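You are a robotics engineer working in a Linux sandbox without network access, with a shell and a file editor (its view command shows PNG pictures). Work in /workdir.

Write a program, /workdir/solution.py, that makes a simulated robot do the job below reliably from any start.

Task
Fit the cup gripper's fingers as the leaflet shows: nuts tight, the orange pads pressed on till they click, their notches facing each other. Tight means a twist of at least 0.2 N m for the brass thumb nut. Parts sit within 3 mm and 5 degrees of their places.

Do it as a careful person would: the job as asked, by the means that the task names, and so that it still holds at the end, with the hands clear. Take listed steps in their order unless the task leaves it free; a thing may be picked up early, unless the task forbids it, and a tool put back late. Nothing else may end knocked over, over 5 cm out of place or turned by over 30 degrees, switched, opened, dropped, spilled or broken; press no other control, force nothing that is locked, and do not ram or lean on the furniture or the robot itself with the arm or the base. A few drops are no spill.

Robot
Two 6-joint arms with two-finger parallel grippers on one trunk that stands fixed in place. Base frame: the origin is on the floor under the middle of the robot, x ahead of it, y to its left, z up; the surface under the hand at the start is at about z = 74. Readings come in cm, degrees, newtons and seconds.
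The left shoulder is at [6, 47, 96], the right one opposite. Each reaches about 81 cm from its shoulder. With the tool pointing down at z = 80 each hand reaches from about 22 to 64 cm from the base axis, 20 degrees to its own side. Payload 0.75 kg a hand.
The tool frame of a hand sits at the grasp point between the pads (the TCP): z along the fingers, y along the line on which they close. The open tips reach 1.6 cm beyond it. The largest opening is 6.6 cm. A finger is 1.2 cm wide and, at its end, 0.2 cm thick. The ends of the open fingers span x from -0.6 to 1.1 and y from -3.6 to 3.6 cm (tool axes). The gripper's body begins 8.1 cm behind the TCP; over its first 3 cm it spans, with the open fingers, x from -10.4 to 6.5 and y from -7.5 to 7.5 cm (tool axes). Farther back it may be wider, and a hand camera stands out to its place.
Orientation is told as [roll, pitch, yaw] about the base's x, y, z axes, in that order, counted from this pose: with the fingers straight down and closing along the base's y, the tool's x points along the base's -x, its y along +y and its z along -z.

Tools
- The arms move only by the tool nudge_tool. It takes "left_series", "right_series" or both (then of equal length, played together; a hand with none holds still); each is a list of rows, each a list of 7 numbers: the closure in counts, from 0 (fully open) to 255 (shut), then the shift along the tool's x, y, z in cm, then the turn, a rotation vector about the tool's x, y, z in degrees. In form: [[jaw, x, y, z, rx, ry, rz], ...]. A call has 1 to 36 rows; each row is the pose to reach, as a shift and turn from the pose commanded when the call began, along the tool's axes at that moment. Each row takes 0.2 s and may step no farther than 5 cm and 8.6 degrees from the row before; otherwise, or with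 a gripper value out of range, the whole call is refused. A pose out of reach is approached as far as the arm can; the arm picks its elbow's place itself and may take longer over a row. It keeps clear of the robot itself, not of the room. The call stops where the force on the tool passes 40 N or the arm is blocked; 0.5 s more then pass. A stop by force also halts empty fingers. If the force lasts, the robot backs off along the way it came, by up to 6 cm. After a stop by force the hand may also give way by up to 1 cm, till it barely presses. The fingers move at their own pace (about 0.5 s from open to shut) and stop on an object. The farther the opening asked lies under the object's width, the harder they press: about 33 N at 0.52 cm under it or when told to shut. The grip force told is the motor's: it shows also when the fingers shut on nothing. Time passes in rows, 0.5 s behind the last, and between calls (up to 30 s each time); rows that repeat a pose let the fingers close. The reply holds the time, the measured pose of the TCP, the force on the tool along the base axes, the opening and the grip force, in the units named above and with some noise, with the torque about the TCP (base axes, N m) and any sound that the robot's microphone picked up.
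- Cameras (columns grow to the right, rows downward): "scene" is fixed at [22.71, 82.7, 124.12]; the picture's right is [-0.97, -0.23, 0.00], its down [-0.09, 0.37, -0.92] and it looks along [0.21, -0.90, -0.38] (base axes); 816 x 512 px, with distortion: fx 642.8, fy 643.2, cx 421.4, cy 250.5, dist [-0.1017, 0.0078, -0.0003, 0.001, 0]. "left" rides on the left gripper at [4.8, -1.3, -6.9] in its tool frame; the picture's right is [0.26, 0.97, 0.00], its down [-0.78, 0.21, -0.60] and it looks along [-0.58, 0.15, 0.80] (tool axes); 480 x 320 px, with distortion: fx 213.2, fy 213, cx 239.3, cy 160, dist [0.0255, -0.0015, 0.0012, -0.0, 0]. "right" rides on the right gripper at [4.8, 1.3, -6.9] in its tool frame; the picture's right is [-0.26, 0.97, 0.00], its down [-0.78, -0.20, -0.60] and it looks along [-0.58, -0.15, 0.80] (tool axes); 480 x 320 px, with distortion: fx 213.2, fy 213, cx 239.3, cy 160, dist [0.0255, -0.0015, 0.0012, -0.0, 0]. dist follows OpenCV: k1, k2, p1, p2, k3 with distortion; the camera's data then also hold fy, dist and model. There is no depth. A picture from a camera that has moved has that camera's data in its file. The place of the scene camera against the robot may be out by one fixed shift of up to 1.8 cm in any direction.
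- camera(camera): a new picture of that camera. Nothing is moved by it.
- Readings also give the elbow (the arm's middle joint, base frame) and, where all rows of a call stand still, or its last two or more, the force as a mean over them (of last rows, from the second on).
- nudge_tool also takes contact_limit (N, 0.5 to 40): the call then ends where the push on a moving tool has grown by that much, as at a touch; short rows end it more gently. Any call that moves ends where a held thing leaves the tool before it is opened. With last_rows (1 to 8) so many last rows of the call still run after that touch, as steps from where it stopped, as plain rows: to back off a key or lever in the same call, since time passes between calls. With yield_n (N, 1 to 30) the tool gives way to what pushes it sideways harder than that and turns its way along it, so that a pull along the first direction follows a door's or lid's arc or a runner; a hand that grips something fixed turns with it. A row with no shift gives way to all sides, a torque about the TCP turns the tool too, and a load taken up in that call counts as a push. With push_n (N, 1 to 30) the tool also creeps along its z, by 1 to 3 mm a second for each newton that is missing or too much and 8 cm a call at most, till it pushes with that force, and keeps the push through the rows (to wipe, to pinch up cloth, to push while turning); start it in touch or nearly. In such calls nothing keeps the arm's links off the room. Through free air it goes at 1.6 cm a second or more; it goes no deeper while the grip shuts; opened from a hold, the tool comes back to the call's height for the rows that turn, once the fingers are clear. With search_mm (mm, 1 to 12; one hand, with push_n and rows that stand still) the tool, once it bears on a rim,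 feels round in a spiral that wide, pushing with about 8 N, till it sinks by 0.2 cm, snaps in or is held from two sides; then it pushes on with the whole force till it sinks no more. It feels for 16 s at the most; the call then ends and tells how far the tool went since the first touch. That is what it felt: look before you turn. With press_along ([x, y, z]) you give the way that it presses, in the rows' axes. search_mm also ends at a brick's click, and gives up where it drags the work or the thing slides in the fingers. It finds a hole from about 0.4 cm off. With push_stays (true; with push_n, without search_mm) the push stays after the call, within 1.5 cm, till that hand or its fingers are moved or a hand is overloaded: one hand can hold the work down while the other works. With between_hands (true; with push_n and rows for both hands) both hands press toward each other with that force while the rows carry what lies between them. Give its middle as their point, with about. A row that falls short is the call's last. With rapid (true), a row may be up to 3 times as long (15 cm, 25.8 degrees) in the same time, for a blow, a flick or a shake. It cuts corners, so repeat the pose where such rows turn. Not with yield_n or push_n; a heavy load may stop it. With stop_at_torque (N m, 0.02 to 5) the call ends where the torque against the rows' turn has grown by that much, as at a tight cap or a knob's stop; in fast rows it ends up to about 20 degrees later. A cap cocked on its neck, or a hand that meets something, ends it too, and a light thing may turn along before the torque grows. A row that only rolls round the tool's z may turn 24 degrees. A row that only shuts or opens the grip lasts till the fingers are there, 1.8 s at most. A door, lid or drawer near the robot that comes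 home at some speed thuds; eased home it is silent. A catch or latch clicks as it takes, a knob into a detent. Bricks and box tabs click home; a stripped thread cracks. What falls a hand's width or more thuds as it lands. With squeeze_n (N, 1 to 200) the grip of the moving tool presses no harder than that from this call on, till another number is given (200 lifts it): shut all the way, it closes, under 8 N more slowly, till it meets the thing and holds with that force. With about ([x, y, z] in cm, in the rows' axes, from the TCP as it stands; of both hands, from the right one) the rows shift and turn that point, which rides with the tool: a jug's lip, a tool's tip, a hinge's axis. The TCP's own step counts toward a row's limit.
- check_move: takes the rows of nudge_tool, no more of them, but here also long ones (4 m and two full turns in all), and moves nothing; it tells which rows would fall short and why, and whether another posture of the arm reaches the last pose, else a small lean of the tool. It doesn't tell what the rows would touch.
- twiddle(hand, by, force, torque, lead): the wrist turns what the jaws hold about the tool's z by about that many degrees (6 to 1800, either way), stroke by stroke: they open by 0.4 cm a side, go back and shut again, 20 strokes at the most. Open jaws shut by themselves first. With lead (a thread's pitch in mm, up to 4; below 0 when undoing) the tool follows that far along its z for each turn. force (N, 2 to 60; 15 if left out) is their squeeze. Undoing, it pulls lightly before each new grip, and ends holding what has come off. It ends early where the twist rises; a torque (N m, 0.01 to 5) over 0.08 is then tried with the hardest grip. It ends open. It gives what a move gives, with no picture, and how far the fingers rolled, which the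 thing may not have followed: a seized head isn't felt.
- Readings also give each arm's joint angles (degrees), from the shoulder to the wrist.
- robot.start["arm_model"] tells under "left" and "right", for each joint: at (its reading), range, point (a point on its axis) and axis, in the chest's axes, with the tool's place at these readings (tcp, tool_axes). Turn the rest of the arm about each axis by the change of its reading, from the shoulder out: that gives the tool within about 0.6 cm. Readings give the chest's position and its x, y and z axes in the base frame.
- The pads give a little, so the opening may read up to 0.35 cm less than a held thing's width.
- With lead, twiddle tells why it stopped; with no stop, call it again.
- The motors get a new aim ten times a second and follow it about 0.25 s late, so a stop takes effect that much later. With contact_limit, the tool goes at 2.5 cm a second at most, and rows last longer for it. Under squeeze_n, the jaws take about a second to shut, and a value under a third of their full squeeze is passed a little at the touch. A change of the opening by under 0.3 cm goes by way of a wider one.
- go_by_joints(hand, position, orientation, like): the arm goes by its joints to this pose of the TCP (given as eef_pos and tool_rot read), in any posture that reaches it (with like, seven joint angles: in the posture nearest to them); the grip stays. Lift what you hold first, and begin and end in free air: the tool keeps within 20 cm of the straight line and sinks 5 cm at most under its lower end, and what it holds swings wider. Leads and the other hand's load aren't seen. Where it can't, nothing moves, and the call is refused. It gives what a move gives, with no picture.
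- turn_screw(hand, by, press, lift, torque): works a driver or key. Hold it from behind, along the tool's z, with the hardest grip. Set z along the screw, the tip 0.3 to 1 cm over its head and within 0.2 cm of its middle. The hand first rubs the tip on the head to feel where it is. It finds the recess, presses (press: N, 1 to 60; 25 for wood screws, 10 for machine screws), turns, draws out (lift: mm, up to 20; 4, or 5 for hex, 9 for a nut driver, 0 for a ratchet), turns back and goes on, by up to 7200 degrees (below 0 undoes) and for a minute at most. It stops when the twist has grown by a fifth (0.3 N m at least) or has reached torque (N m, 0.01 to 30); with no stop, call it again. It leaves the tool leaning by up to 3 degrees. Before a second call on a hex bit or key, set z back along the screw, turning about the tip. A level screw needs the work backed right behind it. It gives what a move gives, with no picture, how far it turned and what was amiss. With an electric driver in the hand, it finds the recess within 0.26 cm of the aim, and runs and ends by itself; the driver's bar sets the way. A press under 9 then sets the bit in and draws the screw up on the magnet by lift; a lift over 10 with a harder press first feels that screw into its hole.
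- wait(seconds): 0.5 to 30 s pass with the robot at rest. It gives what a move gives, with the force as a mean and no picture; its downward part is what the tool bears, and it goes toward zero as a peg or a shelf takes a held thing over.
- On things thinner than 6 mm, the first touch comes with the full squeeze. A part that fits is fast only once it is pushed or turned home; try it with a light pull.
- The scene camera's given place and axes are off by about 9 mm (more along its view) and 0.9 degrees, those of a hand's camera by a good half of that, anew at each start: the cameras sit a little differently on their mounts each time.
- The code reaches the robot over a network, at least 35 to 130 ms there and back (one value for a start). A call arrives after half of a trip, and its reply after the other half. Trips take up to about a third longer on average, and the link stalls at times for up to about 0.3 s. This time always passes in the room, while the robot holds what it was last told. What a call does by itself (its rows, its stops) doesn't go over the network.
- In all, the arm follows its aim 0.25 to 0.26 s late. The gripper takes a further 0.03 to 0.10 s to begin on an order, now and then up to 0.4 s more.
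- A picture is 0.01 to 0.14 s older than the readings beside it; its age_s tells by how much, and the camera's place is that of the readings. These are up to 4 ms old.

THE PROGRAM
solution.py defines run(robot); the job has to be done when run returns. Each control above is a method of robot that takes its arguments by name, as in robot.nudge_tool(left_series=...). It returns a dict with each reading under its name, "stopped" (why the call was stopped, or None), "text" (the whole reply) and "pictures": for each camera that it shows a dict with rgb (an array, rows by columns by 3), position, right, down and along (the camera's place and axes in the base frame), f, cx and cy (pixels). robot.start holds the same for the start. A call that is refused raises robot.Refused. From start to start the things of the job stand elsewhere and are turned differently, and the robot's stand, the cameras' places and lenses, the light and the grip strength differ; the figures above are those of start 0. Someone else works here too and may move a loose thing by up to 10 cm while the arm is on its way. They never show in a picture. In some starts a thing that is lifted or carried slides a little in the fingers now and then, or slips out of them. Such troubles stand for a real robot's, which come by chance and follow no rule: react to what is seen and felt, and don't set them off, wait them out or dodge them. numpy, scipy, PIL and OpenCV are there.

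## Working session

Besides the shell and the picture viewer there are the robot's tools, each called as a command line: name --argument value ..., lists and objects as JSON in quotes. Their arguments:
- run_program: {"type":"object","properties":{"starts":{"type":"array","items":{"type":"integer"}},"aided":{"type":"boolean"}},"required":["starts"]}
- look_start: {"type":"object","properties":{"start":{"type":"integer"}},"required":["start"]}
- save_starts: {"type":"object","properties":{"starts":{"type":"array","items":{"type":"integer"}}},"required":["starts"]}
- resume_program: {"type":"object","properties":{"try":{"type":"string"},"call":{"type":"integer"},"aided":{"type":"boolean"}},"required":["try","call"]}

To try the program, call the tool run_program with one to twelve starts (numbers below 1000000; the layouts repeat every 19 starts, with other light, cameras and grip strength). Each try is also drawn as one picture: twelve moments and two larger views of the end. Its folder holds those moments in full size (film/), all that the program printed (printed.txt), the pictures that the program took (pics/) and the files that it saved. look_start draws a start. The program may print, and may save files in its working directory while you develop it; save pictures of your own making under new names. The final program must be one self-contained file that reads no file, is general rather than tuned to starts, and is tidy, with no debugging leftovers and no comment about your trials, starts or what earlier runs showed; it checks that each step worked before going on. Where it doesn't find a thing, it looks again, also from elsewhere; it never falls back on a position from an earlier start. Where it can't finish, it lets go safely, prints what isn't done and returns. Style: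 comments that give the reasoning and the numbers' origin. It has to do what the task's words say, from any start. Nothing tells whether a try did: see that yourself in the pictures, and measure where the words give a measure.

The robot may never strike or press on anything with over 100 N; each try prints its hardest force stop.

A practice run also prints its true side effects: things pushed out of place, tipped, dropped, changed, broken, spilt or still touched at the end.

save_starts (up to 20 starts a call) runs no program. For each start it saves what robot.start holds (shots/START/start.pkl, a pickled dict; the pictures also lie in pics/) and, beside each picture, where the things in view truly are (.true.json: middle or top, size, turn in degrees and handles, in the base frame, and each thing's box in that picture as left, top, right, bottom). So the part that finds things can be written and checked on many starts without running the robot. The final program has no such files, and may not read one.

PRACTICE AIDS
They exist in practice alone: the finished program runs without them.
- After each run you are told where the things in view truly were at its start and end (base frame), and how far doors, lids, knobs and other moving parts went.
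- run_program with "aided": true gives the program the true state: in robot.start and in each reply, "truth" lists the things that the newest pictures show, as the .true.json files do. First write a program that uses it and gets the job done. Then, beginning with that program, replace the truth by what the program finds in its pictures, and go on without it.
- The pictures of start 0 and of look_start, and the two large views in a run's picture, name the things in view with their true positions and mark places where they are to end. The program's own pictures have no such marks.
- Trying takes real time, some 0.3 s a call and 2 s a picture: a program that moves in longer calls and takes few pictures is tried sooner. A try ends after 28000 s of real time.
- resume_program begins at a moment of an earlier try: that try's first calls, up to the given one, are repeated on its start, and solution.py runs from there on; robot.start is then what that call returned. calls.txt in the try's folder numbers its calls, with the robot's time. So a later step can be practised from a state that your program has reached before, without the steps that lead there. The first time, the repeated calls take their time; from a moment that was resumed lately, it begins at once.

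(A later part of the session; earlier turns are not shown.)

```bash
cd /workdir; cat src/a_geometry.py src/b_models.py
```

```text
"""Fits a cup gripper's dowels, fingers, thumb nuts and pads in the leaflet's order.

The joints are soft and their readings are degrees off, so the program calibrates itself as it
goes: it fits edge models of all things to its pictures, and one Kalman filter holds the things'
poses together with the errors of arms and cameras. Grips and ways are planned on that map, and
each step is checked in a new picture. Units are cm and radians; poses are 4x4 frames.
"""
import collections
import functools
import itertools

import cv2
import numpy as np
from scipy.spatial import ConvexHull, cKDTree
from scipy.spatial.transform import Rotation

DEG = np.pi / 180
X, Y, Z = 0, 1, 2
UP = np.array([0.0, 0.0, 1.0])
TABLE = 74.0  # from the task; the map is tied to it, and the arms' heights are calibrated to suit


# ------------------------------------------------------------------------------------- geometry

def shift(x=0.0, y=0.0, z=0.0):
    """Translations; like spin, it takes arrays and then returns a stack of frames."""
    pose = np.zeros(np.broadcast(x, y, z).shape + (4, 4)) + np.eye(4)
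    pose[..., 0, 3], pose[..., 1, 3], pose[..., 2, 3] = x, y, z
    return pose


def spin(axis, angle):
    pose = np.zeros(np.shape(angle) + (4, 4)) + np.eye(4)
    j, k = (axis + 1) % 3, (axis + 2) % 3
    pose[..., j, j] = pose[..., k, k] = np.cos(angle)
    pose[..., k, j], pose[..., j, k] = np.sin(angle), -np.sin(angle)
    return pose


def invert(pose):
    back = np.zeros(pose.shape) + np.eye(4)
    back[..., :3, :3] = np.swapaxes(pose[..., :3, :3], -1, -2)
    back[..., :3, 3:] = -back[..., :3, :3] @ pose[..., :3, 3:]
    return back


def rotate(pose, vectors):
    return np.asarray(vectors, float) @ np.swapaxes(pose[..., :3, :3], -1, -2)


def place(pose, points):
    """Points (n, 3) taken through a frame, or through each frame of a stack."""
    return rotate(pose, points) + pose[..., None, :3, 3]


def twist(six):
    """The frame of a shift and a rotation vector."""
    six = np.asarray(six, float)
    pose = shift(six[..., 0], six[..., 1], six[..., 2])
    pose[..., :3, :3] = Rotation.from_rotvec(six[..., 3:]).as_matrix()
    return pose


def untwist(pose):
    return np.concatenate([pose[..., :3, 3], Rotation.from_matrix(pose[..., :3, :3]).as_rotvec()], -1)


def adjoint(pose):
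    """Turns a small twist in the frame's axes into the same motion in its parent's axes."""
    out = np.kron(np.eye(2), pose[:3, :3])
    out[:3, 3:] = np.cross(pose[:3, 3], pose[:3, :3].T).T
    return out


def length(vectors):
    return np.linalg.norm(vectors, axis=-1)


def unit(vectors):
    return vectors / (length(vectors)[..., None] + 1e-12)


def spaced(a, b, step):
    """Points from a to b, both included, at most a step apart."""
    a, b = np.asarray(a, float), np.asarray(b, float)
    return np.linspace(a, b, int(np.ceil(length(b - a) / step)) + 1)


def rectangle(x0, x1, y0, y1, z):
    return [(x0, y0, z), (x1, y0, z), (x1, y1, z), (x0, y1, z)]


def circle(x, y, z, radius, count):
    angle = np.arange(count) * 2 * np.pi / count
    return np.c_[x + radius * np.cos(angle), y + radius * np.sin(angle), np.full(count, z)]


class Shape:
    """A thing as convex solids, for clearance and hiding, and as the edges that a camera sees."""

    def __init__(self):
        self.planes, self.corners, self.barrels = [], [], []
        self.wire = np.zeros((0, 3))  # points along the solids' edges
        self.ends, self.edge_ids = np.zeros((0, 2, 3)), np.zeros(0, int)

    def solid(self, bottom, top):
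        """The hull of two outlines with as many corners each."""
        corners = np.array([*bottom, *top], float)
        self.corners.append(corners)
        self.planes.append(np.unique(ConvexHull(corners).equations.round(5), axis=0))
        wire = [spaced(a, b, 0.6) for a, b in self.sides(bottom, top)]
        self.wire = np.unique(np.vstack([self.wire, *wire]).round(3), axis=0)
        return self

    @staticmethod
    def sides(bottom, top):
        return [*zip(bottom, np.roll(bottom, 1, 0)), *zip(top, np.roll(top, 1, 0)), *zip(bottom, top)]

    def curve(self, points):
        """One edge, kept as short pieces."""
        self.ends = np.vstack([self.ends, np.stack([points[:-1], points[1:]], 1)])
        self.edge_ids = np.r_[self.edge_ids, np.full(len(points) - 1, len(self.edge_ids))]
        return self

    def lines(self, pairs):
        for a, b in pairs:
            self.curve(spaced(a, b, max(0.12, length(np.subtract(b, a)) / 60))[1:-1])
        return self

    def ring(self, x, y, z, radius):
        points = circle(x, y, z, radius, max(20, int(40 * radius)))
        return self.curve(np.vstack([points, points[:1]]))

    def box(self, x0, x1, y0, y1, z0, z1, edges=True):
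        bottom, top = rectangle(x0, x1, y0, y1, z0), rectangle(x0, x1, y0, y1, z1)
        return self.solid(bottom, top).lines(self.sides(bottom, top) if edges else [])

    def barrel(self, x, y, z0, z1, radius, edges=True):
        if edges:
            self.barrels.append((x, y, z0, z1, radius))
        return self.solid(circle(x, y, z0, radius, 12), circle(x, y, z1, radius, 12))

    def middle(self):
        return (self.wire.min(0) + self.wire.max(0)) / 2

    def radius(self):
        return length(self.wire - self.middle).max()

    def distance(self, points):
        """How far points lie outside (a little less near corners); negative inside."""
        return np.min([(points @ p[:, :3].T + p[:, 3]).max(-1) for p in self.planes], axis=0)

    def entry(self, eye, rays, grow=0.0):
        """The multiple of each ray at which it first enters the shape; infinite for a miss."""
        first = np.full(len(rays), np.inf)
        for planes in self.planes:
            slope = planes[:, :3] @ rays.T + 1e-12
            t = (grow - planes[:, :3] @ eye - planes[:, 3])[:, None] / slope
            enter, leave = np.where(slope < 0, t, 0).max(0), np.where(slope > 0, t, np.inf).min(0)
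            first = np.where(enter < leave, np.minimum(first, enter), first)
        return first

    def hides(self, eye, points, grow=-0.02, short=0.05):
        """Whether the shape, grown a little, stands before the points by more than short."""
        return self.entry(eye, points - eye, grow) < 1 - short / length(points - eye)

    def outline(self, eye, pitch):
        """Points, directions and numbers of the edges seen from eye, about pitch (an angle) apart."""
        ends, ids = [self.ends], [self.edge_ids]
        for x, y, z0, z1, radius in self.barrels:
            bearing = np.arctan2(eye[1] - y, eye[0] - x)
            graze = np.arccos(radius / max(radius, np.hypot(eye[0] - x, eye[1] - y)))
            for angle in (bearing - graze, bearing + graze):
                side = (x + radius * np.cos(angle), y + radius * np.sin(angle))
                points = spaced((*side, z0 + 0.1), (*side, z1 - 0.1), 0.12)
                ids.append(np.full(len(points) - 1, sum(map(len, ends))))
                ends.append(np.stack([points[:-1], points[1:]], 1))
        ends, ids = np.vstack(ends), np.concatenate(ids)
        steps = np.cumsum(length(unit(ends[:, 1] - eye) - unit(ends[:, 0] - eye))) // pitch
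        keep = np.flatnonzero(np.diff(steps, prepend=0))
        keep = keep[~self.hides(eye, ends[keep].mean(1))] if self.planes else keep
        return ends[keep].mean(1), unit(ends[keep, 1] - ends[keep, 0]), ids[keep]


def clearance(shape, poses, other, other_pose, enough=4.0):
    """The gap between a shape at each of the poses and another one, counted up to enough."""
    between = invert(other_pose) @ poses
    gap = np.full(len(poses), enough)
    near = other.distance(place(between, [shape.middle]))[:, 0] < shape.radius + enough
    if near.any():
        gap[near] = np.minimum(other.distance(place(between[near], shape.wire)).min(1),
                               shape.distance(place(invert(between[near]), other.wire)).min(1))
    return np.minimum(gap, enough)


# ---------------------------------------------------------------------------- models of the things
# All sizes were measured by fitting these models to close pictures from many sides. Each origin
# is the middle of the underside, with z up.

JAW_TOP, HOLE_Y, STUD_Y, STUD_TOP = 9.95, 6.2, 11.0, 13.3  # the body; its rail runs along y
HOLE_DEPTH = 1.55
FOOT, POST_X, POST_TOP, FINGER_TOP = 1.15, -4.17, 6.53, 8.0  # the finger; its post is at -x
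DOWEL_HOLE_X, STUD_HOLE_X = -1.57, 3.23
DOWEL_LENGTH, NUT_HEIGHT, PAD_HEIGHT = 4.4, 1.6, 3.0
SOCKET_X = 0.4  # in the pad's underside, behind its middle


def body_shape():
    shape = Shape().box(-5.5, 5.5, -8.0, 8.0, 0.0, 0.6).barrel(0, 0, 0.6, 3.3, 4.2, edges=False)
    shape.box(-3.53, 3.53, -5.89, 5.89, 3.3, 6.43).box(-2.73, 2.73, -13.13, 13.13, 6.43, 8.4)
    for side in (1, -1):
        shape.box(-1.79, 1.79, side * 2.42, side * 12.69, 8.4, JAW_TOP)
        shape.ring(0, side * HOLE_Y, JAW_TOP, 0.63).barrel(0, side * STUD_Y, JAW_TOP, STUD_TOP, 0.38)
    return shape


def finger_shape():
    profile = [(-4.85, 0), (4.85, 0), (4.85, FOOT), (-3.49, FOOT), (-3.49, POST_TOP), (-4.85, POST_TOP)]
    shape = Shape().lines(Shape.sides(*[[(x, y, z) for x, z in profile] for y in (-1.6, 1.6)]))
    shape.box(-4.85, 4.85, -1.6, 1.6, 0, FOOT, edges=False)
    shape.box(-4.85, -3.49, -1.6, 1.6, 0, POST_TOP, edges=False)
    shape.box(-4.55, -3.77, -1.0, 1.0, POST_TOP, 7.73)  # the tang, up to its chamfer
    shape.solid(rectangle(-4.55, -3.77, -1.0, 1.0, 7.73), rectangle(-4.35, -3.97, -0.8, 0.8, FINGER_TOP))
    return shape.ring(DOWEL_HOLE_X, 0, FOOT, 0.63).ring(STUD_HOLE_X, 0, FOOT, 0.47)


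def pad_shape():
    """The notch is at -x."""
    half = [(-0.61, 0), (-1.5, 1.41), (-1.5, 1.7), (1.5, 1.7)]
    profile = half + [(x, -y) for x, y in half[:0:-1]]
    shape = Shape().lines(Shape.sides(*[[(x, y, z) for x, y in profile] for z in (0, PAD_HEIGHT)]))
    for side in (1, -1):
        shape.solid(*[[(x, side * y, z) for x, y in half + [(1.5, 0)]] for z in (0, PAD_HEIGHT)])
    return shape


def nut_shape():
    """A knurled wheel on a serrated collar."""
    shape = Shape().barrel(0, 0, 0.4, NUT_HEIGHT, 1.33).barrel(0, 0, 0, 0.4, 1.15, edges=False)
    for z, radius in ((NUT_HEIGHT, 1.32), (NUT_HEIGHT, 0.5), (0.4, 1.32), (0, 1.16), (0, 0.5)):
        shape.ring(0, 0, z, radius)
    return shape


def dowel_shape():
    """Chamfered at both ends. Its flat top is what shows best, since its sides mirror all round them."""
    shape = Shape().barrel(0, 0, 0.14, DOWEL_LENGTH - 0.14, 0.59).ring(0, 0, 0.14, 0.59)
    for end, rim in ((0, 0.14), (DOWEL_LENGTH, DOWEL_LENGTH - 0.14)):
        shape.solid(circle(0, 0, end, 0.45, 12), circle(0, 0, rim, 0.59, 12)).ring(0, 0, end, 0.45)
    return shape


def block_shape():
    return Shape().box(-5.0, 5.0, -2.2, 2.2, 0, 2.2).ring(-2.8, 0, 2.2, 0.69).ring(2.8, 0, 2.2, 0.69)


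def leaflet_shape():
    """A board that leans back along x from its foot, with the room of its stand behind it."""
    face = [(0, -21.08, 0.3), (0, 21.08, 0.3), (14.93, 21.08, 26.5), (14.93, -21.08, 26.5)]
    shape = Shape().lines(zip(face, np.roll(face, 1, 0)))
    return shape.solid(face, [(15.2, y, z) for _, y, z in face])


SHAPES = {"body": body_shape(), "leaflet": leaflet_shape(), "block": block_shape(), "finger": finger_shape(),
          "pad": pad_shape(), "nut": nut_shape(), "dowel": dowel_shape()}
ROUND = ("dowel", "nut")  # alike from all sides

# Points well inside each kind, where its colour must show from any side.
CORES = {"body": [(0, 0, 5)] + [(0, y, 8.4) for y in (-11, -7, -3, 3, 7, 11)],
         "leaflet": [(x, y, 1.76 * x) for x in (3, 9) for y in (0, -19, 19)],
         "block": [(x, y, 1.1) for x in (0, -4, 4) for y in (0, -1.2, 1.2)],
         "finger": [(x, 0, 0.6) for x in (0.8, -3.5, 4.2)] + [(POST_X, 0, z) for z in (2.5, 4.2, 6)],
         "pad": [(0.4, y, z) for y in (0, -1, 1) for z in (1.5, 0.6, 2.4)],
         "nut": [(0.8, 0, 0.8), (-0.8, 0, 0.8), (0, 0.8, 0.8), (0, -0.8, 0.8)],
         "dowel": [(0, 0, z) for z in (2.2, 0.6, 1.4, 3.0, 3.8)]}


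def rests(kind):
    """The ways a kind can lie on a table at height 0, upright first, its first core over the origin."""
    tips = {"dowel": [(Y, 90)], "nut": [(Y, 90), (X, 180)], "pad": [(X, 90), (X, -90), (Y, 90), (Y, -90), (X, 180)],
            "finger": [(X, 90), (X, -90), (Y, -90), (Y, 142.2)]}  # the last stands on tang and toe
    turned = [spin(axis, angle * DEG) for axis, angle in [(X, 0)] + tips.get(kind, [])]
    return [shift(*-place(pose, CORES[kind])[0, :2], -place(pose, SHAPES[kind].wire)[:, 2].min() * (i > 0)) @ pose
            for i, pose in enumerate(turned)]


# The robot's hand in the tool frame. A finger's tip is 0.97 wide, with its middle 0.29 off the TCP.
TIP_Z, TIP_X, FULL_OPENING = 1.63, 0.29, 6.6
PAD_Z = 1.0  # the middle of what the fingertips hold, along the tool


@functools.lru_cache(None)
def jaws_shape(opening):
    shape, gap = Shape(), opening / 2
    for side in (1, -1):
        tip = rectangle(-0.2, 0.77, side * (gap - 0.02), side * (gap + 0.24), TIP_Z)
        waist = rectangle(-2.22, 2.1, side * (gap + 0.55), side * (gap + 2.65), -4.0)
        root = rectangle(-2.3, 2.2, side * (gap + 0.55), side * (gap + 2.9), -8.1)
        shape.solid(tip, waist).solid(waist, root)
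    return shape


def palm_shape(camera_y):
    """Slide, hand camera, housing with its bracket, and wrist; the task gives the outer bounds."""
    shape = Shape()
    for box in ((-2.2, 2.2, -7.5, 7.5, -10.5, -8.1), (4.3, 6.5, camera_y - 1.1, camera_y + 1.1, -8.9, -6.7),
                (-10.4, -5.5, -2.3, 2.3, -14.2, -9.5), (-5.5, 2.4, -2.0, 2.0, -14.5, -10.5), (-3.0, 3.0, -3.0, 3.0, -23.0, -14.5)):
        shape.box(*box, edges=False)
    return shape


def open_jaws_outline():
    """The three edges of each open finger that its own camera sees against the background."""
    shape, gap = Shape(), FULL_OPENING / 2
    near, far = np.array([0.771, gap - 0.017, TIP_Z]), np.array([-0.194, gap - 0.017, TIP_Z])
    edges = ((near, far, 0.85), (far, np.array([-2.223, gap + 0.546, -4.0]), 0.9),
             (near + (0, 0.255, 0), np.array([1.709, gap + 2.216, -3.0]), 0.75))
    for a, b, part in edges:
        for side in (1, -1):
            shape.lines([(a * (1, side, 1), (a + part * (b - a)) * (1, side, 1))])
    return shape


PALMS, OPEN_JAWS = {"left": palm_shape(-1.3), "right": palm_shape(1.3)}, open_jaws_outline()
# The robot keeps its hands out of its own stand: a slab, and a pedestal under each shoulder. These
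# are the bounds that check_move gives, with 1.7 cm added for the error of the readings.
STAND = Shape().box(-20, 19.2, -70, 70, 60, 84.6, edges=False)
for _y in (47, -47):
    STAND.barrel(6, _y, 80, 95, 12, edges=False)
# The room of the benches to either side, in the body's frame: trays and loose parts, leaflet, work.
NEIGHBOURS = Shape()
for _y, (_x, _near, _top) in itertools.product((1, -1), ((-40, 47, 8), (6, 52, 27), (-40, 70, 25))):
    NEIGHBOURS.box(_x, 40, _y * _near, _y * 120, -10, _top, edges=False)


def jaws(opening):
    return jaws_shape(round(float(opening) * 20) / 20)


# ---------------------------------------------------------------------------- the arms' geometry
# Link lengths as in robot.start["arm_model"]. The six moving joints are counted alike for both
# arms: swing, shoulder, elbow, forearm roll, wrist bend and tool roll.

UPPER_ARM, FOREARM, HAND = (5.96, 0.0, 30.0), 30.0, 19.975
# Some degrees inside the joints' ranges, and clear of the stretched elbow and straight wrist.
JOINT_LOW = np.array([-170, -100, 30, -165, 12, -168]) * DEG
JOINT_HIGH = np.array([170, 67, 170, 165, 122, 168]) * DEG


def links(joints):
    """The frames at the six joints and of the tool, counted from the shoulder."""
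    q = np.moveaxis(np.asarray(joints), -1, 0)
    steps = (spin(Z, q[0]), spin(Y, q[1]), shift(*UPPER_ARM) @ spin(Y, q[2]),
             shift(z=FOREARM) @ spin(Z, q[3]), spin(Y, q[4]), spin(Z, q[5]), shift(z=HAND))
    return list(itertools.accumulate(steps, np.matmul))


def joints_for(tool):
    """The inverse of links, elbow up. Out of reach the elbow comes out stretched."""
    wrist = tool[..., :3, 3] - HAND * tool[..., :3, 2]
    span, upper, crook = length(wrist), length(UPPER_ARM), np.arctan2(UPPER_ARM[0], UPPER_ARM[2])
    swing = np.arctan2(wrist[..., 1], wrist[..., 0])
    rise = np.arccos(np.clip((upper ** 2 + span ** 2 - FOREARM ** 2) / (2 * upper * span), -1, 1))
    shoulder = np.arccos(wrist[..., 2] / span) - rise - crook
    elbow = np.arccos(np.clip((span ** 2 - upper ** 2 - FOREARM ** 2) / (2 * upper * FOREARM), -1, 1)) + crook
    rest = invert(spin(Z, swing) @ spin(Y, shoulder + elbow)) @ tool
    return np.stack([swing, shoulder, elbow, np.arctan2(rest[..., 1, 2], rest[..., 0, 2]),
                     np.arccos(rest[..., 2, 2].clip(-1, 1)), np.arctan2(rest[..., 2, 1], -rest[..., 2, 0])], -1)


def joint_twists(joints):
    """Columns: the twist, at the shoulder, of a turn of each joint."""
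    frames = links(joints)
    return np.array([adjoint(frame)[:, 3 + axis] for frame, axis in zip(frames, (Z, Y, Y, Z, Y, Z))]).T


def within_reach(joints):
    return ((joints > JOINT_LOW) & (joints < JOINT_HIGH)).all(-1)


def tool_reading(reply, hand):
    pose = shift(*reply[hand + "_eef_pos"])
    pose[:3, :3] = Rotation.from_euler("xyz", reply[hand + "_tool_rot"], degrees=True).as_matrix()
    return pose @ spin(Y, np.pi)
```

```bash
cd /workdir; cat src/c_vision.py
```

```text
# ------------------------------------------------------------------------------------- pictures

class Picture:
    """One picture, with the camera's pose as read and, once it is fitted, as it truly was."""

    SLANTS = 8  # edge directions that are told apart

    def __init__(self, camera, data):
        self.camera = camera
        self.rgb = cv2.GaussianBlur(np.array(data["rgb"], np.float32), (0, 0), 0.6)
        self.develop()
        self.size = np.array(self.image.shape[1::-1])
        self.focal = np.array([data["f"], data.get("fy", data["f"])])
        self.centre = np.array([data["cx"], data["cy"]])
        self.distortion = np.array(data.get("dist", np.zeros(5)), float)
        self.read = shift(*data["position"])
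        axes = np.array([data["right"], data["down"], data["along"]]).T
        self.read[:3, :3] = Rotation.from_matrix(axes).as_matrix()
        self.pose = self.read
        self.joints = None  # of the arm that carries the camera
        self.robot_parts = []  # (shape, pose in the camera's frame) of what the robot hides

    def develop(self):
        """Brightness, warmth and yellowness. Steel mirrors the mat and differs from it mostly in the
        ratio of red to green, which shadows and highlights don't change; so that is raised."""
        red, green, blue = cv2.split(self.rgb + 1)
        self.warm, self.yellow = np.log(red / green), np.log(green / blue)
        self.mat = np.median(self.warm[(self.warm < -0.12) & (self.yellow > 0.03)][::7].tolist() + [-0.2])
        warmth = 260 * (red - np.float32(np.exp(self.mat)) * green) / np.maximum(np.maximum(red, green), 70)
        self.image = cv2.merge([0.58 * (red + green + blue), warmth, 0.7 * (red - blue)])
        self.edges = self.edge_maps()

    def project(self, points):
        """Pixels of points given in the camera's frame (OpenCV's lens model)."""
        depth = np.maximum(points[..., 2], 1e-3)
        x, y = (points[..., 0] / depth).clip(-2, 2), (points[..., 1] / depth).clip(-2, 2)
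        (k1, k2, p1, p2), r2 = self.distortion[:4], x * x + y * y
        radial = 1 + r2 * (k1 + k2 * r2)
        return np.stack([x * radial + 2 * p1 * x * y + p2 * (r2 + 2 * x * x),
                         y * radial + 2 * p2 * x * y + p1 * (r2 + 2 * y * y)], -1) * self.focal + self.centre

    def contains(self, pixels):
        return ((pixels > 3) & (pixels < self.size - 4)).all(-1)

    def index(self, pixels):
        whole = (pixels + 0.5).astype(int).clip(0, self.size - 1)
        return whole[..., 1], whole[..., 0]

    def slant(self, across):
        return np.round(np.arctan2(across[..., 1], across[..., 0]) / np.pi * self.SLANTS).astype(int) % self.SLANTS

    def normals(self, points, directions):
        along = unit(self.project(points + 0.01 * directions) - self.project(points))
        return along[..., ::-1] * (1, -1)

    def edge_maps(self):
        """For each direction, how clearly (0 to 1) an edge runs that way; 6 grey levels a pixel give a half."""
        gx, gy = (cv2.Sobel(self.image, -1, dx, 1 - dx, scale=1 / 8) for dx in (1, 0))
        xx, xy, yy = (cv2.transform(a * b, np.ones((1, 3))) for a, b in ((gx, gx), (gx, gy), (gy, gy)))
        angles = np.arange(self.SLANTS) * np.pi / self.SLANTS
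        across = np.sqrt(np.abs([xx * c * c + 2 * xy * c * s + yy * s * s for c, s in
                                 zip(np.cos(angles), np.sin(angles))]), dtype=np.float32)
        clear = np.maximum(across - 1.2 * np.roll(across, self.SLANTS // 2, 0) - 1.5, 0)
        return clear / (clear + 6)

    def widened_edges(self):
        """The edge maps as bytes, widened by 0, 1 and 2 pixels to each side."""
        return np.array([[cv2.dilate(np.uint8(255 * m), np.ones((size, size))) for m in self.edges] for size in (1, 3, 5)])

    def tint(self, kind):
        """Where the picture has the kind's colour. Log ratios red/green and green/blue are -0.2, 0.13
        on the mat, 0.0, 0.06 on steel, 0.2, 1.25 on brass and 0.6, 1.0 on the pads."""
        warm, yellow = self.warm, self.yellow
        if kind == "pad":
            return (warm > 0.42) & (yellow > 0.45)
        if kind == "nut":
            return (warm > 0.0) & (warm < 0.42) & (yellow > 0.55)
        return (warm > self.mat + 0.045) & (warm < 0.2) & (yellow < 0.35)

    def depths(self, blockers):
        """For each pixel, how far the view is free of the (shape, pose in the camera's frame) pairs."""
        grid = np.mgrid[:self.size[1]:4, :self.size[0]:4][::-1].reshape(2, -1).T + 1.5
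        lens = np.array([[self.focal[0], 0, self.centre[0]], [0, self.focal[1], self.centre[1]], [0, 0, 1]])
        rays = np.c_[cv2.undistortPoints(grid[:, None].copy(), lens, self.distortion)[:, 0], np.ones(len(grid))]
        depth = np.full(len(grid), 200.0)
        for shape, pose in blockers:
            back = invert(pose)
            depth = np.minimum(depth, shape.entry(back[:3, 3], rotate(back, rays), 0.1))
        return np.float32(depth).reshape(-(-self.size[1] // 4), -1).repeat(4, 0).repeat(4, 1)

    def nearest_edges(self, pixels, normals, reach, shiny):
        """The way along each normal to the likeliest edge (NaN for none), and that edge's contrast."""
        steps = np.arange(-reach - 1, reach + 1.01, 0.5)
        line = pixels[:, None] + steps[:, None] * normals[:, None]
        profile = sum(cv2.remap(self.image, np.float32(line + k * normals[:, None, ::-1] * (1, -1)), None,
                                cv2.INTER_LINEAR, borderMode=cv2.BORDER_REPLICATE) for k in (-1, 0, 1)) / 3
        change = (profile[:, 2:] - profile[:, :-2]) / np.sqrt(3)
        slope = length(change * (0.35 if shiny else 1, 1, 1))  # highlights make false edges, so colour counts more
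        before, here, after, steps = slope[:, :-2], slope[:, 1:-1], slope[:, 2:], steps[2:-2]
        peak = (here >= before) & (here > after) & (length(change[:, 1:-1]) > 2)  # the grain gives up to 2 grey levels
        best = np.arange(len(here)), (peak * np.sqrt(here) * np.exp(-0.5 * (steps / (0.6 * reach)) ** 2)).argmax(1)
        fine = 0.25 * (before - after)[best] / np.minimum((before - 2 * here + after)[best], -1e-6)
        return np.where(peak[best], steps[best[1]] + fine, np.nan), here[best]


class Fit:
    """A shape fitted to the edges of one picture, starting from an expected pose and its spread."""

    def __init__(self, picture, shape, expected, spread, blockers, seed=0):
        self.picture, self.shape, self.expected, self.blockers = picture, shape, expected, blockers
        self.spread, self.offset, self.shiny = spread, np.zeros(6), shape is SHAPES["dowel"]
        self.count = self.match = self.blur = 0
        self.least = 0.46 if self.shiny else 0.53
        self.sample()
        if self.count >= 8:
            self.blur = np.sqrt(np.einsum("ij,jk,ik->i", self.slopes, spread, self.slopes).mean())
            if self.blur > 1.5:
                self.rough_search(np.random.default_rng(seed))
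            for reach in (3.5, 2.5, 2.0):
                if self.sample() >= 8:
                    self.refine(reach)

    @property
    def pose(self):
        return self.expected @ twist(self.offset)

    @property
    def good(self):
        """Right fits match 0.65 to 0.95 of the edges, or less on a dowel, whose sides mirror the table.
        The wider the search, the more edges match by chance."""
        return self.match > self.least + 0.015 * min(self.blur, 8) and self.surprise < 5

    def sample(self):
        """Picks edge points 3 pixels apart that nothing hides, and how the pose moves them."""
        picture, pose = self.picture, self.pose
        points, directions, ids = self.shape.outline(invert(pose)[:3, 3], 3 / picture.focal[0])
        seen = place(pose, points)
        keep = np.flatnonzero(picture.contains(picture.project(seen)))
        for shape, where in self.blockers:
            back = invert(where)
            keep = keep[~shape.hides(back[:3, 3], place(back, seen[keep]), grow=0.08, short=0.3)]
        self.points, self.ids, self.count, self.match = points[keep], ids[keep], len(keep), 0
        self.shares = np.bincount(self.ids)[self.ids] ** -0.6  # long edges alone fit in many places
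        self.pixels = picture.project(seen[keep])
        self.normals = picture.normals(seen[keep], rotate(pose, directions[keep]))
        moved = picture.project(place(pose @ twist(1e-4 * np.eye(6)), self.points))
        self.slopes = ((moved - self.pixels) * self.normals).sum(-1).T / 1e-4
        return self.count

    def rough_search(self, random):
        """Draws poses from the spread and closes in on those whose edges lie on the picture's."""
        picture, shares = self.picture, np.cumsum(self.shares)
        every = np.unique(np.searchsorted(shares, np.linspace(0, shares[-1], 150)))
        points, slants = self.points[every], picture.slant(self.normals[every])
        low = (self.pixels.min(0) - 4 * self.blur - 12).astype(int).clip(0)
        high = (self.pixels.max(0) + 4 * self.blur + 12).astype(int).clip(None, picture.size)
        maps = picture.edges[:, low[1]:high[1], low[0]:high[0]]
        maps = [m - cv2.blur(m, (21, 21)) for m in maps]  # clutter counts for nothing
        spread = 2 * self.spread
        for width in np.geomspace(np.clip(self.blur / 3, 1.2, 4), 1, 4 if self.blur < 5 else 8):
            soft = np.array([cv2.GaussianBlur(m, (0, 0), width) for m in maps])
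            tries = random.multivariate_normal(self.offset, spread, 500 if self.blur < 5 else 2000, check_valid="ignore")
            pixels = picture.project(place(self.expected @ twist(tries), points))
            column, row = np.moveaxis((pixels - low + 0.5).astype(int).clip(0, high - low - 1), -1, 0)
            best = tries[np.argsort(-soft[slants, row, column].sum(1))[:30]]
            self.offset, spread = best[:4].mean(0), 1.3 * np.cov(best.T)

    def refine(self, reach):
        """One robust least-squares step. Shading shifts a whole edge by some 0.35 pixels, so an edge
        counts as two measurements at most; edges that crowd each other are easily mistaken."""
        gaps, contrast = self.picture.nearest_edges(self.pixels, self.normals, reach, self.shiny)
        found, gaps = np.isfinite(gaps), np.nan_to_num(gaps)
        weights = found * contrast / (contrast + 8) / np.maximum(np.bincount(self.ids)[self.ids] / 2, 2) / 0.35 ** 2
        pairs = cKDTree(self.pixels).query_pairs(3.5, output_type="ndarray")
        a, b = pairs.T
        crowded = (self.ids[a] != self.ids[b]) & (abs((self.normals[a] * self.normals[b]).sum(1)) > 0.9)
        weights[pairs[crowded].ravel()] *= 0.2
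        wanted = gaps + self.slopes @ self.offset
        for _ in range(6):
            robust = weights / (1 + ((wanted - self.slopes @ self.offset) / (reach / 4)) ** 2)
            self.information = self.slopes.T @ (self.slopes * robust[:, None])
            self.offset = self.spread @ np.linalg.solve(np.eye(6) + self.information @ self.spread,
                                                        self.slopes.T @ (robust * wanted))
        left = wanted - self.slopes @ self.offset
        self.pull = self.slopes.T @ (robust * left)
        self.surprise = np.sqrt(abs(self.offset @ self.pull))  # in standard deviations of the spread
        self.hits = found & (abs(left) < 1.0)
        self.match = np.average(self.hits, weights=self.shares)


# -------------------------------------------------------------------------------------- the map

class Thing:
    def __init__(self, kind):
        self.kind, self.shape = kind, SHAPES[kind]
        self.holder = None  # the hand that carries it; its pose is then kept in the tool frame
        self.side = None  # the side of the body on which it has been fitted
        self.sight = None  # True or False where the last picture showed it, or showed it missing


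class Map:
    """Poses of things, cameras and arms in one Kalman filter. Each entry has six error terms.

    A hand camera truly is at base * links(readings + offsets) * sway * mount. Base, offsets and
    mount are fixed for a start. Sway is the little that they leave, and fades as the arm moves.
    """

    SWAY = np.r_[[0.05] * 3, [0.12 * DEG] * 3]

    def __init__(self, start):
        self.frames, self.slots, self.spread, self.things = {}, {}, np.zeros((0, 0)), []
        self.shoulders, self.mounts, self.offsets, self.last_tool = {}, {}, {}, {}
        self.target = None  # the thing that is being fetched or carried
        # The spreads are the task's figures for cameras and readings, taken a little wide.
        self.enter("scene", Picture("scene", start["pictures"]["scene"]).read, [1.2, 1.2, 1.5] + [1.0 * DEG] * 3)
        for hand in ("left", "right"):
            self.shoulders[hand] = shift(*np.add(start["chest position"], start["arm_model"][hand]["point"][1]))
            self.mounts[hand] = invert(tool_reading(start, hand)) @ Picture(hand, start["pictures"][hand]).read
            self.offsets[hand], self.last_tool[hand] = np.zeros(6), np.eye(4)
            self.enter((hand, "base"), self.shoulders[hand], [0.5] * 3 + [0.3 * DEG] * 3)
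            self.enter((hand, "offsets"), None, np.array([1.0, 0.8, 0.8, 3.5, 3.0, 3.5]) * DEG)
            self.enter((hand, "sway"), np.eye(4), self.SWAY)
            self.enter((hand, "mount"), self.mounts[hand], [0.35, 0.35, 0.6] + [0.35 * DEG] * 3)
        self.priors = {key: self.spread[slot, slot].copy() for key, slot in self.slots.items()}

    def enter(self, key, pose, deviations):
        """Sets an entry, unrelated to all others."""
        if key not in self.slots:
            self.slots[key] = slice(len(self.spread), len(self.spread) + 6)
            self.spread = np.pad(self.spread, (0, 6))
        slot = self.slots[key]
        self.frames[key] = pose
        self.spread[slot] = self.spread[:, slot] = 0
        self.spread[slot, slot] = np.diag(np.square(deviations))

    def admit(self, thing, frame, spread):
        """Adds to a thing's spread that of a twist in a frame on it. A round thing's own turn is left out."""
        axes, slot = adjoint(frame), self.slots[thing]
        if thing.kind in ROUND:
            axes[5] = 0
        self.spread[slot, slot] += axes @ spread @ axes.T

    def loosen(self, thing, slide, rise, tilt, turn):
        """Admits that a thing may have moved: sideways, up, and about level and upright axes."""
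        self.admit(thing, invert(self.pose(thing)) @ shift(*self.middle(thing)),
                   np.diag(np.square([slide, slide, rise, tilt, tilt, turn])))

    def loosen_held(self, thing, slide, swing):
        """Admits that a thing may have slid between the fingertips, or swung about the pinch."""
        self.admit(thing, invert(self.frames[thing]) @ shift(TIP_X, 0, PAD_Z),
                   np.diag(np.square([slide, slide / 3, slide, swing / 3, swing, swing / 3])))

    def put(self, thing, pose, *looseness):
        if thing not in self.things:
            self.things.append(thing)
        thing.holder = None
        self.enter(thing, pose, np.zeros(6))
        self.loosen(thing, *looseness)

    def put_in_hand(self, thing, hand, pose, *looseness):
        thing.holder = hand
        self.enter(thing, pose, np.zeros(6))
        self.loosen_held(thing, *looseness)

    def tool(self, hand, joints):
        return self.frames[hand, "base"] @ links(joints + self.offsets[hand])[-1] @ self.frames[hand, "sway"]

    def joints(self, hand, tools):
        """The joint readings at which the tool truly has these poses."""
        from_base = invert(self.frames[hand, "base"]) @ tools @ invert(self.frames[hand, "sway"])
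        return joints_for(from_base) - self.offsets[hand]

    def pose(self, thing):
        return self.last_tool[thing.holder] @ self.frames[thing] if thing.holder else self.frames[thing]

    def middle(self, thing):
        return place(self.pose(thing), [thing.shape.middle])[0]

    def camera(self, picture):
        hand = picture.camera
        return self.frames[hand] if hand == "scene" else self.tool(hand, picture.joints) @ self.frames[hand, "mount"]

    def moved(self, hand, joints):
        """Takes note of an arm's move: its sway is another one after some 15 cm or 40 degrees."""
        way = untwist(invert(self.last_tool[hand]) @ self.tool(hand, joints))
        keep, slot = np.exp(-length(way[:3]) / 15 - length(way[3:]) / (40 * DEG)), self.slots[hand, "sway"]
        self.frames[hand, "sway"] = twist(keep * untwist(self.frames[hand, "sway"]))
        self.spread[slot] *= keep
        self.spread[:, slot] *= keep
        self.spread[slot, slot] += np.diag((1 - keep ** 2) * self.SWAY ** 2)
        self.last_tool[hand] = self.tool(hand, joints)

    def effect(self, key, pose):
        """The twist that the error terms give an entry which stands at this pose."""
        out = np.zeros((6, len(self.spread)))
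        out[:, self.slots[key]] = adjoint(pose)
        return out

    def tool_effect(self, hand, joints):
        base = self.frames[hand, "base"]
        out = self.effect((hand, "base"), base) + self.effect((hand, "sway"), self.tool(hand, joints))
        out[:, self.slots[hand, "offsets"]] = adjoint(base) @ joint_twists(joints + self.offsets[hand])
        return out

    def in_view(self, picture, thing):
        """A thing's pose in a camera's frame (for None, the tool's), and how the error terms move it."""
        hand = picture.camera
        if thing is None or thing.holder == hand:
            mount = self.frames[hand, "mount"]
            pose = np.eye(4) if thing is None else self.frames[thing]
            effect = (0 if thing is None else self.effect(thing, pose)) - self.effect((hand, "mount"), mount)
            return invert(mount) @ pose, adjoint(invert(pose)) @ effect
        camera, pose = self.camera(picture), self.frames[thing]
        effect = self.effect(thing, pose) - self.effect(hand if hand == "scene" else (hand, "mount"), camera)
        if hand != "scene":
            effect -= self.tool_effect(hand, picture.joints)
        return invert(camera) @ pose, adjoint(invert(pose)) @ effect

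    def fit(self, picture, thing):
        expected, effect = self.in_view(picture, thing)
        spread = effect @ self.spread @ effect.T
        if thing is None:
            return Fit(picture, OPEN_JAWS, expected, spread, [])
        others = [other for other in self.things if other is not thing and other.holder in (None, picture.camera)]
        back = invert(self.camera(picture))
        blockers = picture.robot_parts + [(other.shape, back @ self.pose(other)) for other in others]
        fit = Fit(picture, thing.shape, expected, spread, blockers)
        for seed in range(1, 1 + min(int(fit.blur / 3), 4)):  # a wide search may end in the wrong place
            fit = max(fit, Fit(picture, thing.shape, expected, spread, blockers, seed), key=lambda fit: fit.match)
        return fit

    def absorb(self, fit, thing):
        """The filter's update, made twice over since the first errors are large."""
        total = np.zeros(len(self.spread))
        for _ in range(2):
            pose, effect = self.in_view(fit.picture, thing)
            gain = self.spread @ effect.T @ np.linalg.inv(np.eye(6) + fit.information @ effect @ self.spread @ effect.T)
            step = gain @ (fit.pull - fit.information @ (untwist(invert(fit.pose) @ pose) - effect @ total)) - total
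            total += step
            for key, slot in self.slots.items():
                if self.frames[key] is None:
                    self.offsets[key[0]] = self.offsets[key[0]] + step[slot]
                else:
                    self.frames[key] = self.frames[key] @ twist(step[slot])
        self.spread -= gain @ fit.information @ effect @ self.spread
        self.spread = (self.spread + self.spread.T) / 2
        if fit.picture.joints is not None:
            self.last_tool[fit.picture.camera] = self.tool(fit.picture.camera, fit.picture.joints)

    def study(self, camera, data, opening=None):
        """Fits all that is known to a new picture, large things first, and returns the picture."""
        picture = Picture(camera, data)
        if camera != "scene":
            picture.joints = joints_for(invert(self.shoulders[camera]) @ picture.read @ invert(self.mounts[camera]))
            self.moved(camera, picture.joints)
            if opening > FULL_OPENING - 0.1:  # the open fingers show where the camera sits on the hand
                fit = self.fit(picture, None)
                if fit.match > 0.6 and fit.surprise < 6:
                    self.absorb(fit, None)
            picture.robot_parts = [(jaws(opening), invert(self.frames[camera, "mount"]))]
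        for thing in sorted(self.things, key=lambda thing: list(SHAPES).index(thing.kind)):
            self.check(picture, thing)
        picture.pose = self.camera(picture)
        return picture

    def distrust(self, camera):
        """Gives back half of the first doubt about a camera and its arm, after a fit that misled."""
        for key, prior in self.priors.items():
            if camera in (key, key[0]):
                self.spread[self.slots[key], self.slots[key]] += prior / 4

    def second_thoughts(self, fit, thing):
        """A thing mostly stays as it was, which tells more than one picture can. So a slide, in the
        fingers or on the table, is only admitted where it fits clearly better, and a swing only
        where nothing else fits: along the line of sight a swing is easily imagined."""
        for slide, swing, enough in ((0.5, 0.5 * DEG, 0.3), (0.6, 15 * DEG, 0.1)):
            if fit.count < 8 or fit.match > fit.least + enough:
                break
            before = self.spread.copy()
            if thing.holder:
                self.loosen_held(thing, slide, swing)
            else:
                self.loosen(thing, slide, 0, 0, swing)
            wider = self.fit(fit.picture, thing)
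            if wider.good and wider.match > fit.match + 0.2:
                fit = wider
            else:
                self.spread = before
        return fit

    def check(self, picture, thing):
        """Takes a thing's fit if it is good; a poor one in plain view means that the thing is gone."""
        thing.sight = None
        if thing.holder not in (None, picture.camera):
            return
        fit = self.fit(picture, thing)
        if thing.kind == "body" and fit.count > 100 and not fit.good:  # it is bolted down: the fault is ours
            self.distrust(picture.camera)
            fit = self.fit(picture, thing)
        if thing is self.target:
            fit = self.second_thoughts(fit, thing)
        if fit.count < 8 or fit.blur > fit.count / 3 and not thing.holder:
            return  # too little shows to be told from its surroundings
        if fit.good:
            self.absorb(fit, thing)
            thing.sight = True
            if thing.kind == "leaflet":  # its print is full of false edges, so it must not sway the calibration
                self.loosen(thing, 0.7, 0.1, 0.2 * DEG, 1 * DEG)
        elif fit.count > 20 and fit.match < 0.75 * fit.least:
            thing.sight = False
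```

```bash
cd /workdir; cat src/d_search.py src/e_arm.py
```

```text
# ------------------------------------------------------------------------- searching in pictures

@functools.lru_cache(None)
def aspect(kind, bearing, elevation):
    """48 edge points and directions of a kind as seen from one side, given in steps of 15 degrees."""
    shape = SHAPES[kind]
    way = (spin(Z, bearing * 15 * DEG) @ spin(Y, -elevation * 15 * DEG))[:3, 0]
    points, directions, _ = shape.outline(shape.middle + way * (25 + 2 * shape.radius), shape.radius / 1500)
    chosen = np.linspace(0, len(points) - 1, 48).astype(int)
    return np.stack([points[chosen], directions[chosen]])


class Search:
    """Scores poses of one kind by colour and edges in several pictures at once. What is printed on
    the leaflet, or lines up by chance, fails in the views from other sides."""

    def __init__(self, kind, pictures, known):
        self.kind, self.known, self.views = kind, known, []
        for picture in pictures:
            back = invert(picture.pose)
            depth = picture.depths(picture.robot_parts + [(shape, back @ pose) for shape, pose in known])
            if kind != "body":  # broad dark patches are the robot
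                dark = np.uint8(picture.rgb.max(2) < 60)
                depth[cv2.morphologyEx(dark, cv2.MORPH_OPEN, np.ones((15, 15))) > 0] = 0
            for shape, pose in known:  # their edges are spoken for
                pixels = picture.project(place(back @ pose, shape.outline(invert(back @ pose)[:3, 3], 0.004)[0]))
                for step in itertools.product((-1, 0, 1), repeat=2):
                    depth[picture.index(pixels + step)] = 0
            self.views.append((picture, back, depth, picture.tint(kind)))

    @staticmethod
    def sights(picture, depth, points):
        """Pixel indices of points, and their weights: none if hidden, less if small in the picture."""
        pixels = picture.project(points)
        at = picture.index(pixels)
        seen = picture.contains(pixels) & (points[..., 2] > 1) & (points[..., 2] < depth[at])
        return at, seen * np.minimum(picture.focal[0] / 7 / np.maximum(points[..., 2], 1), 1)

    def colour(self, poses, cores):
        total, weight = 0, 0.15 * len(cores)
        for picture, back, depth, tint in self.views:
            at, seen = self.sights(picture, depth, place(back @ poses, cores))
            total, weight = total + (tint[at] * seen).sum(1), weight + seen.sum(1)
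        return total / weight

    def edges(self, poses, slack):
        """The clearness of the edges, each of which may lie slack pixels off. It is the geometric
        mean over six stretches of the outline, so that one strong edge of something else won't do."""
        total, weight = 0, 0.5  # half a view's worth of doubt
        for picture, back, depth, _ in self.views:
            seen_as = back @ poses
            eye = unit(invert(seen_as)[:, :3, 3] - SHAPES[self.kind].middle)
            sides = np.round(np.c_[np.arctan2(eye[:, 1], eye[:, 0]), np.arcsin(eye[:, 2])] / (15 * DEG)).astype(int)
            _, first, which = np.unique(sides @ (100, 1), return_index=True, return_inverse=True)
            table = np.array([aspect(self.kind, *sides[i].tolist()) for i in first])[which]
            points = place(seen_as, table[:, 0])
            at, seen = self.sights(picture, depth, points)
            clear = picture.widened_edges[slack][(picture.slant(picture.normals(points, rotate(seen_as, table[:, 1]))), *at)]
            sums, counts = ((v * seen).reshape(-1, 6, 8).sum(2) for v in (clear / 255, 1))
            merit = np.exp(np.log((sums + 0.2) / (counts + 1) + 0.02).mean(1))
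            total, weight = total + merit * seen.mean(1), weight + seen.mean(1)
        return total / weight

    def best(self, spots, rest, turns):
        """The best score and pose of a kind lying one way on any of the spots, with any of the turns."""
        cores, random = CORES[self.kind], np.random.default_rng(0)
        plain = self.kind in ROUND and rest[2, 2] > 0.9

        def poses(tries):
            return shift(*tries[:, :3].T) @ spin(Z, tries[:, 3]) @ rest

        def top(tries, measure, count, share=0.0):
            """The best tries, as far as they have a share of the highest score."""
            scores = np.concatenate([measure(poses(tries[i:i + 20000])) for i in range(0, len(tries), 20000)])
            order = np.argsort(-scores)[:count]
            return tries[order[scores[order] >= share * scores.max()] if share else order], scores.max()

        def merit(slack, strict=True):
            def measure(poses):
                edges = self.edges(poses, slack)
                if strict and self.kind == "dowel":  # a strip that looks like a dowel goes on beyond its ends
                    edges -= 0.8 * np.maximum(*[self.edges(poses @ shift(z=way), slack) for way in (-4, 4)])
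                return edges * self.colour(poses, cores) * self.free(poses)
            return measure

        tries, score = top(np.c_[spots, np.zeros(len(spots))], lambda poses: self.colour(poses, cores[:1]), 4000, 0.5)
        if score < 0.3:
            return 0.0, None
        if not plain:
            tries = np.c_[tries[:, :3].repeat(len(turns), 0), np.tile(turns, len(tries))]
        tries, _ = top(tries, lambda poses: self.colour(poses, cores), 100000 // len(self.views), 0.7)
        tries, _ = top(tries, merit(2, strict=False), 1500)
        tries, score = top(tries, merit(2), 30)
        for slack, step, count in ((1, 0.3, 10), (0, 0.15, 4), (0, 0.06, 1)):
            jitter = random.normal(0, step, (1200 // len(tries), len(tries), 4)) * (1, 1, 0, 0 if plain else 0.25)
            tries, score = top(np.vstack([tries, *(tries + jitter)]), merit(slack), count)
        return score, poses(tries)[0]

    def free(self, poses):
        """Whether the poses leave the known things their room; the cores lie about 0.6 cm deep."""
        cores = place(poses, CORES[self.kind])
        return np.all([shape.distance(place(invert(pose), cores)).min(1) > 0.45 for shape, pose in self.known], axis=0)
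# -------------------------------------------------------------------------------- moving an arm

class Trouble(Exception):
    """A step did not work out; the caller looks again and tries anew."""


def resample(path, stride, turn):
    """The joint path without its first point, cut into steps of the tool no longer than given."""
    steps = untwist(invert(links(path[:-1])[-1]) @ links(path[1:])[-1])
    counts = np.ceil(np.max([length(steps[:, :3]) / stride, length(steps[:, 3:]) / turn,
                             abs(np.diff(path, axis=0)).max(1) / (1.5 * turn)], axis=0)).clip(1)
    return np.vstack([np.linspace(a, b, int(n) + 1)[1:] for a, b, n in zip(path, path[1:], counts)])


class Arm:
    """Brings the joint readings to wanted values, to about 1 mm at the tool.

    Each joint sags under gravity and only starts when its aim leads by its friction play. Both
    are added to the aims. The robot takes rows relative to its last aim, which it does not tell;
    so that is tracked here, and corrected from where the joints come to rest.
    """

    def __init__(self, robot, hand, shoulder):
        self.robot, self.hand, self.shoulder = robot, hand, shoulder
        self.closure, self.sounds = 0, ""
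        self.read(robot.start)
        self.lose_aim()

    def read(self, reply):
        mirror = 1 if self.hand == "right" else np.array([-1, 1, 1, -1, 1, -1])
        joints = np.delete(reply[self.hand + "_joint angles"], 2) * DEG * mirror
        # The position is told far more finely than the angles, so it has the last word.
        tcp, twists = links(joints)[-1][:3, 3], joint_twists(joints)
        miss = reply[self.hand + "_eef_pos"] - self.shoulder[:3, 3] - tcp
        self.joints = joints + np.linalg.pinv(twists[:3] + np.cross(twists[3:].T, tcp).T) @ miss
        self.opening, self.stopped = reply[self.hand + "_grip_width"], reply.get("stopped")
        self.sounds += str(reply.get("heard", ""))

    @staticmethod
    def yielding(joints):
        """Each joint's sag and play, as identified for this type of arm; the play grows with the load."""
        _, shoulder, elbow, roll, bend, wrist, _ = links(joints)
        upper, fore, hand = rotate(shoulder, UPPER_ARM) / 30, elbow[:3, 2], wrist[:3, 2]
        pitch = shoulder[:3, 1]
        sag = DEG * np.array([0, np.cross(UP, 0.83 * upper + 0.72 * fore) @ pitch,
                              np.cross(UP, 0.44 * fore + 0.21 * hand) @ pitch, np.cross(UP, 0.39 * hand) @ roll[:3, 2],
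                              np.cross(UP, 0.44 * hand) @ bend[:3, 1], np.cross(UP, -0.49 * wrist[:3, 0]) @ hand])
        return sag, DEG * np.array([0.22, 0.11, 0.24, 0.09, 0.09, 0.28]) + 0.46 * abs(sag)

    def lose_aim(self):
        """After the robot has changed its aim by itself, the middle of the play is the best guess."""
        self.aim = self.joints - self.yielding(self.joints)[0]
        self.doubt = np.full(6, (0.7 * DEG) ** 2)

    def send(self, rows, **options):
        rows = [[self.closure, *np.r_[row[:3], row[3:] / DEG].round(4).tolist()] for row in rows]
        try:
            self.read(self.robot.nudge_tool(**{self.hand + "_series": rows}, **options))
        except self.robot.Refused as refusal:
            raise Trouble("a move was refused: %s" % refusal) from None
        if self.stopped:
            self.lose_aim()

    def steer(self, aims, **options):
        """Takes the aim through the given ones, in rows just inside their limits."""
        aims = resample(np.vstack([self.aim, aims]), 4.8, 8.2 * DEG * (3 if options.get("rapid") else 1))
        self.stopped = None
        while len(aims) and not self.stopped:
            rows = untwist(invert(links(self.aim)[-1]) @ links(aims[:36])[-1])
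            rows = rows[np.maximum.accumulate(length(rows[:, 3:])) < 155 * DEG]  # rotation vectors wrap at 180
            self.aim, aims = aims[len(rows) - 1], aims[len(rows):]
            self.send(rows, **options)

    def follow(self, path, stride=3.0, turn=7 * DEG, free=True, **options):
        """Moves through the joint readings of path. Unless the way is free, falling short tells
        nothing about the aim."""
        aims, at, moved = [self.aim], self.joints, np.zeros(6, bool)
        for joints in resample(np.vstack([self.joints, path]), stride, turn):
            sag, play = self.yielding(joints)
            moves = abs(joints - at) > 0.03 * DEG
            aims.append(np.where(moves, joints - sag + np.sign(joints - at) * play, aims[-1]))
            at, moved = np.where(moves, joints, at), moved | moves
        self.steer(aims[1:], **options)
        if free and not self.stopped:  # a joint rests within some 0.13 degrees of where it should
            self.doubt += (0.08 * DEG) ** 2
            gain = moved * self.doubt / (self.doubt + (0.13 * DEG) ** 2)
            self.aim, self.doubt = self.aim + gain * (self.joints - at), (1 - gain) * self.doubt

    def relax(self):
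        """Stops pressing, so that the hand doesn't spring forward when it lets go."""
        self.steer(self.joints - self.yielding(self.joints)[0])

    def set_jaws(self, opening):
        """Opens or shuts to a width. The second row lets the fingers come to rest."""
        self.closure = round(255 * (1 - min(opening / FULL_OPENING, 1)))
        self.send(np.zeros((2, 6)))
```

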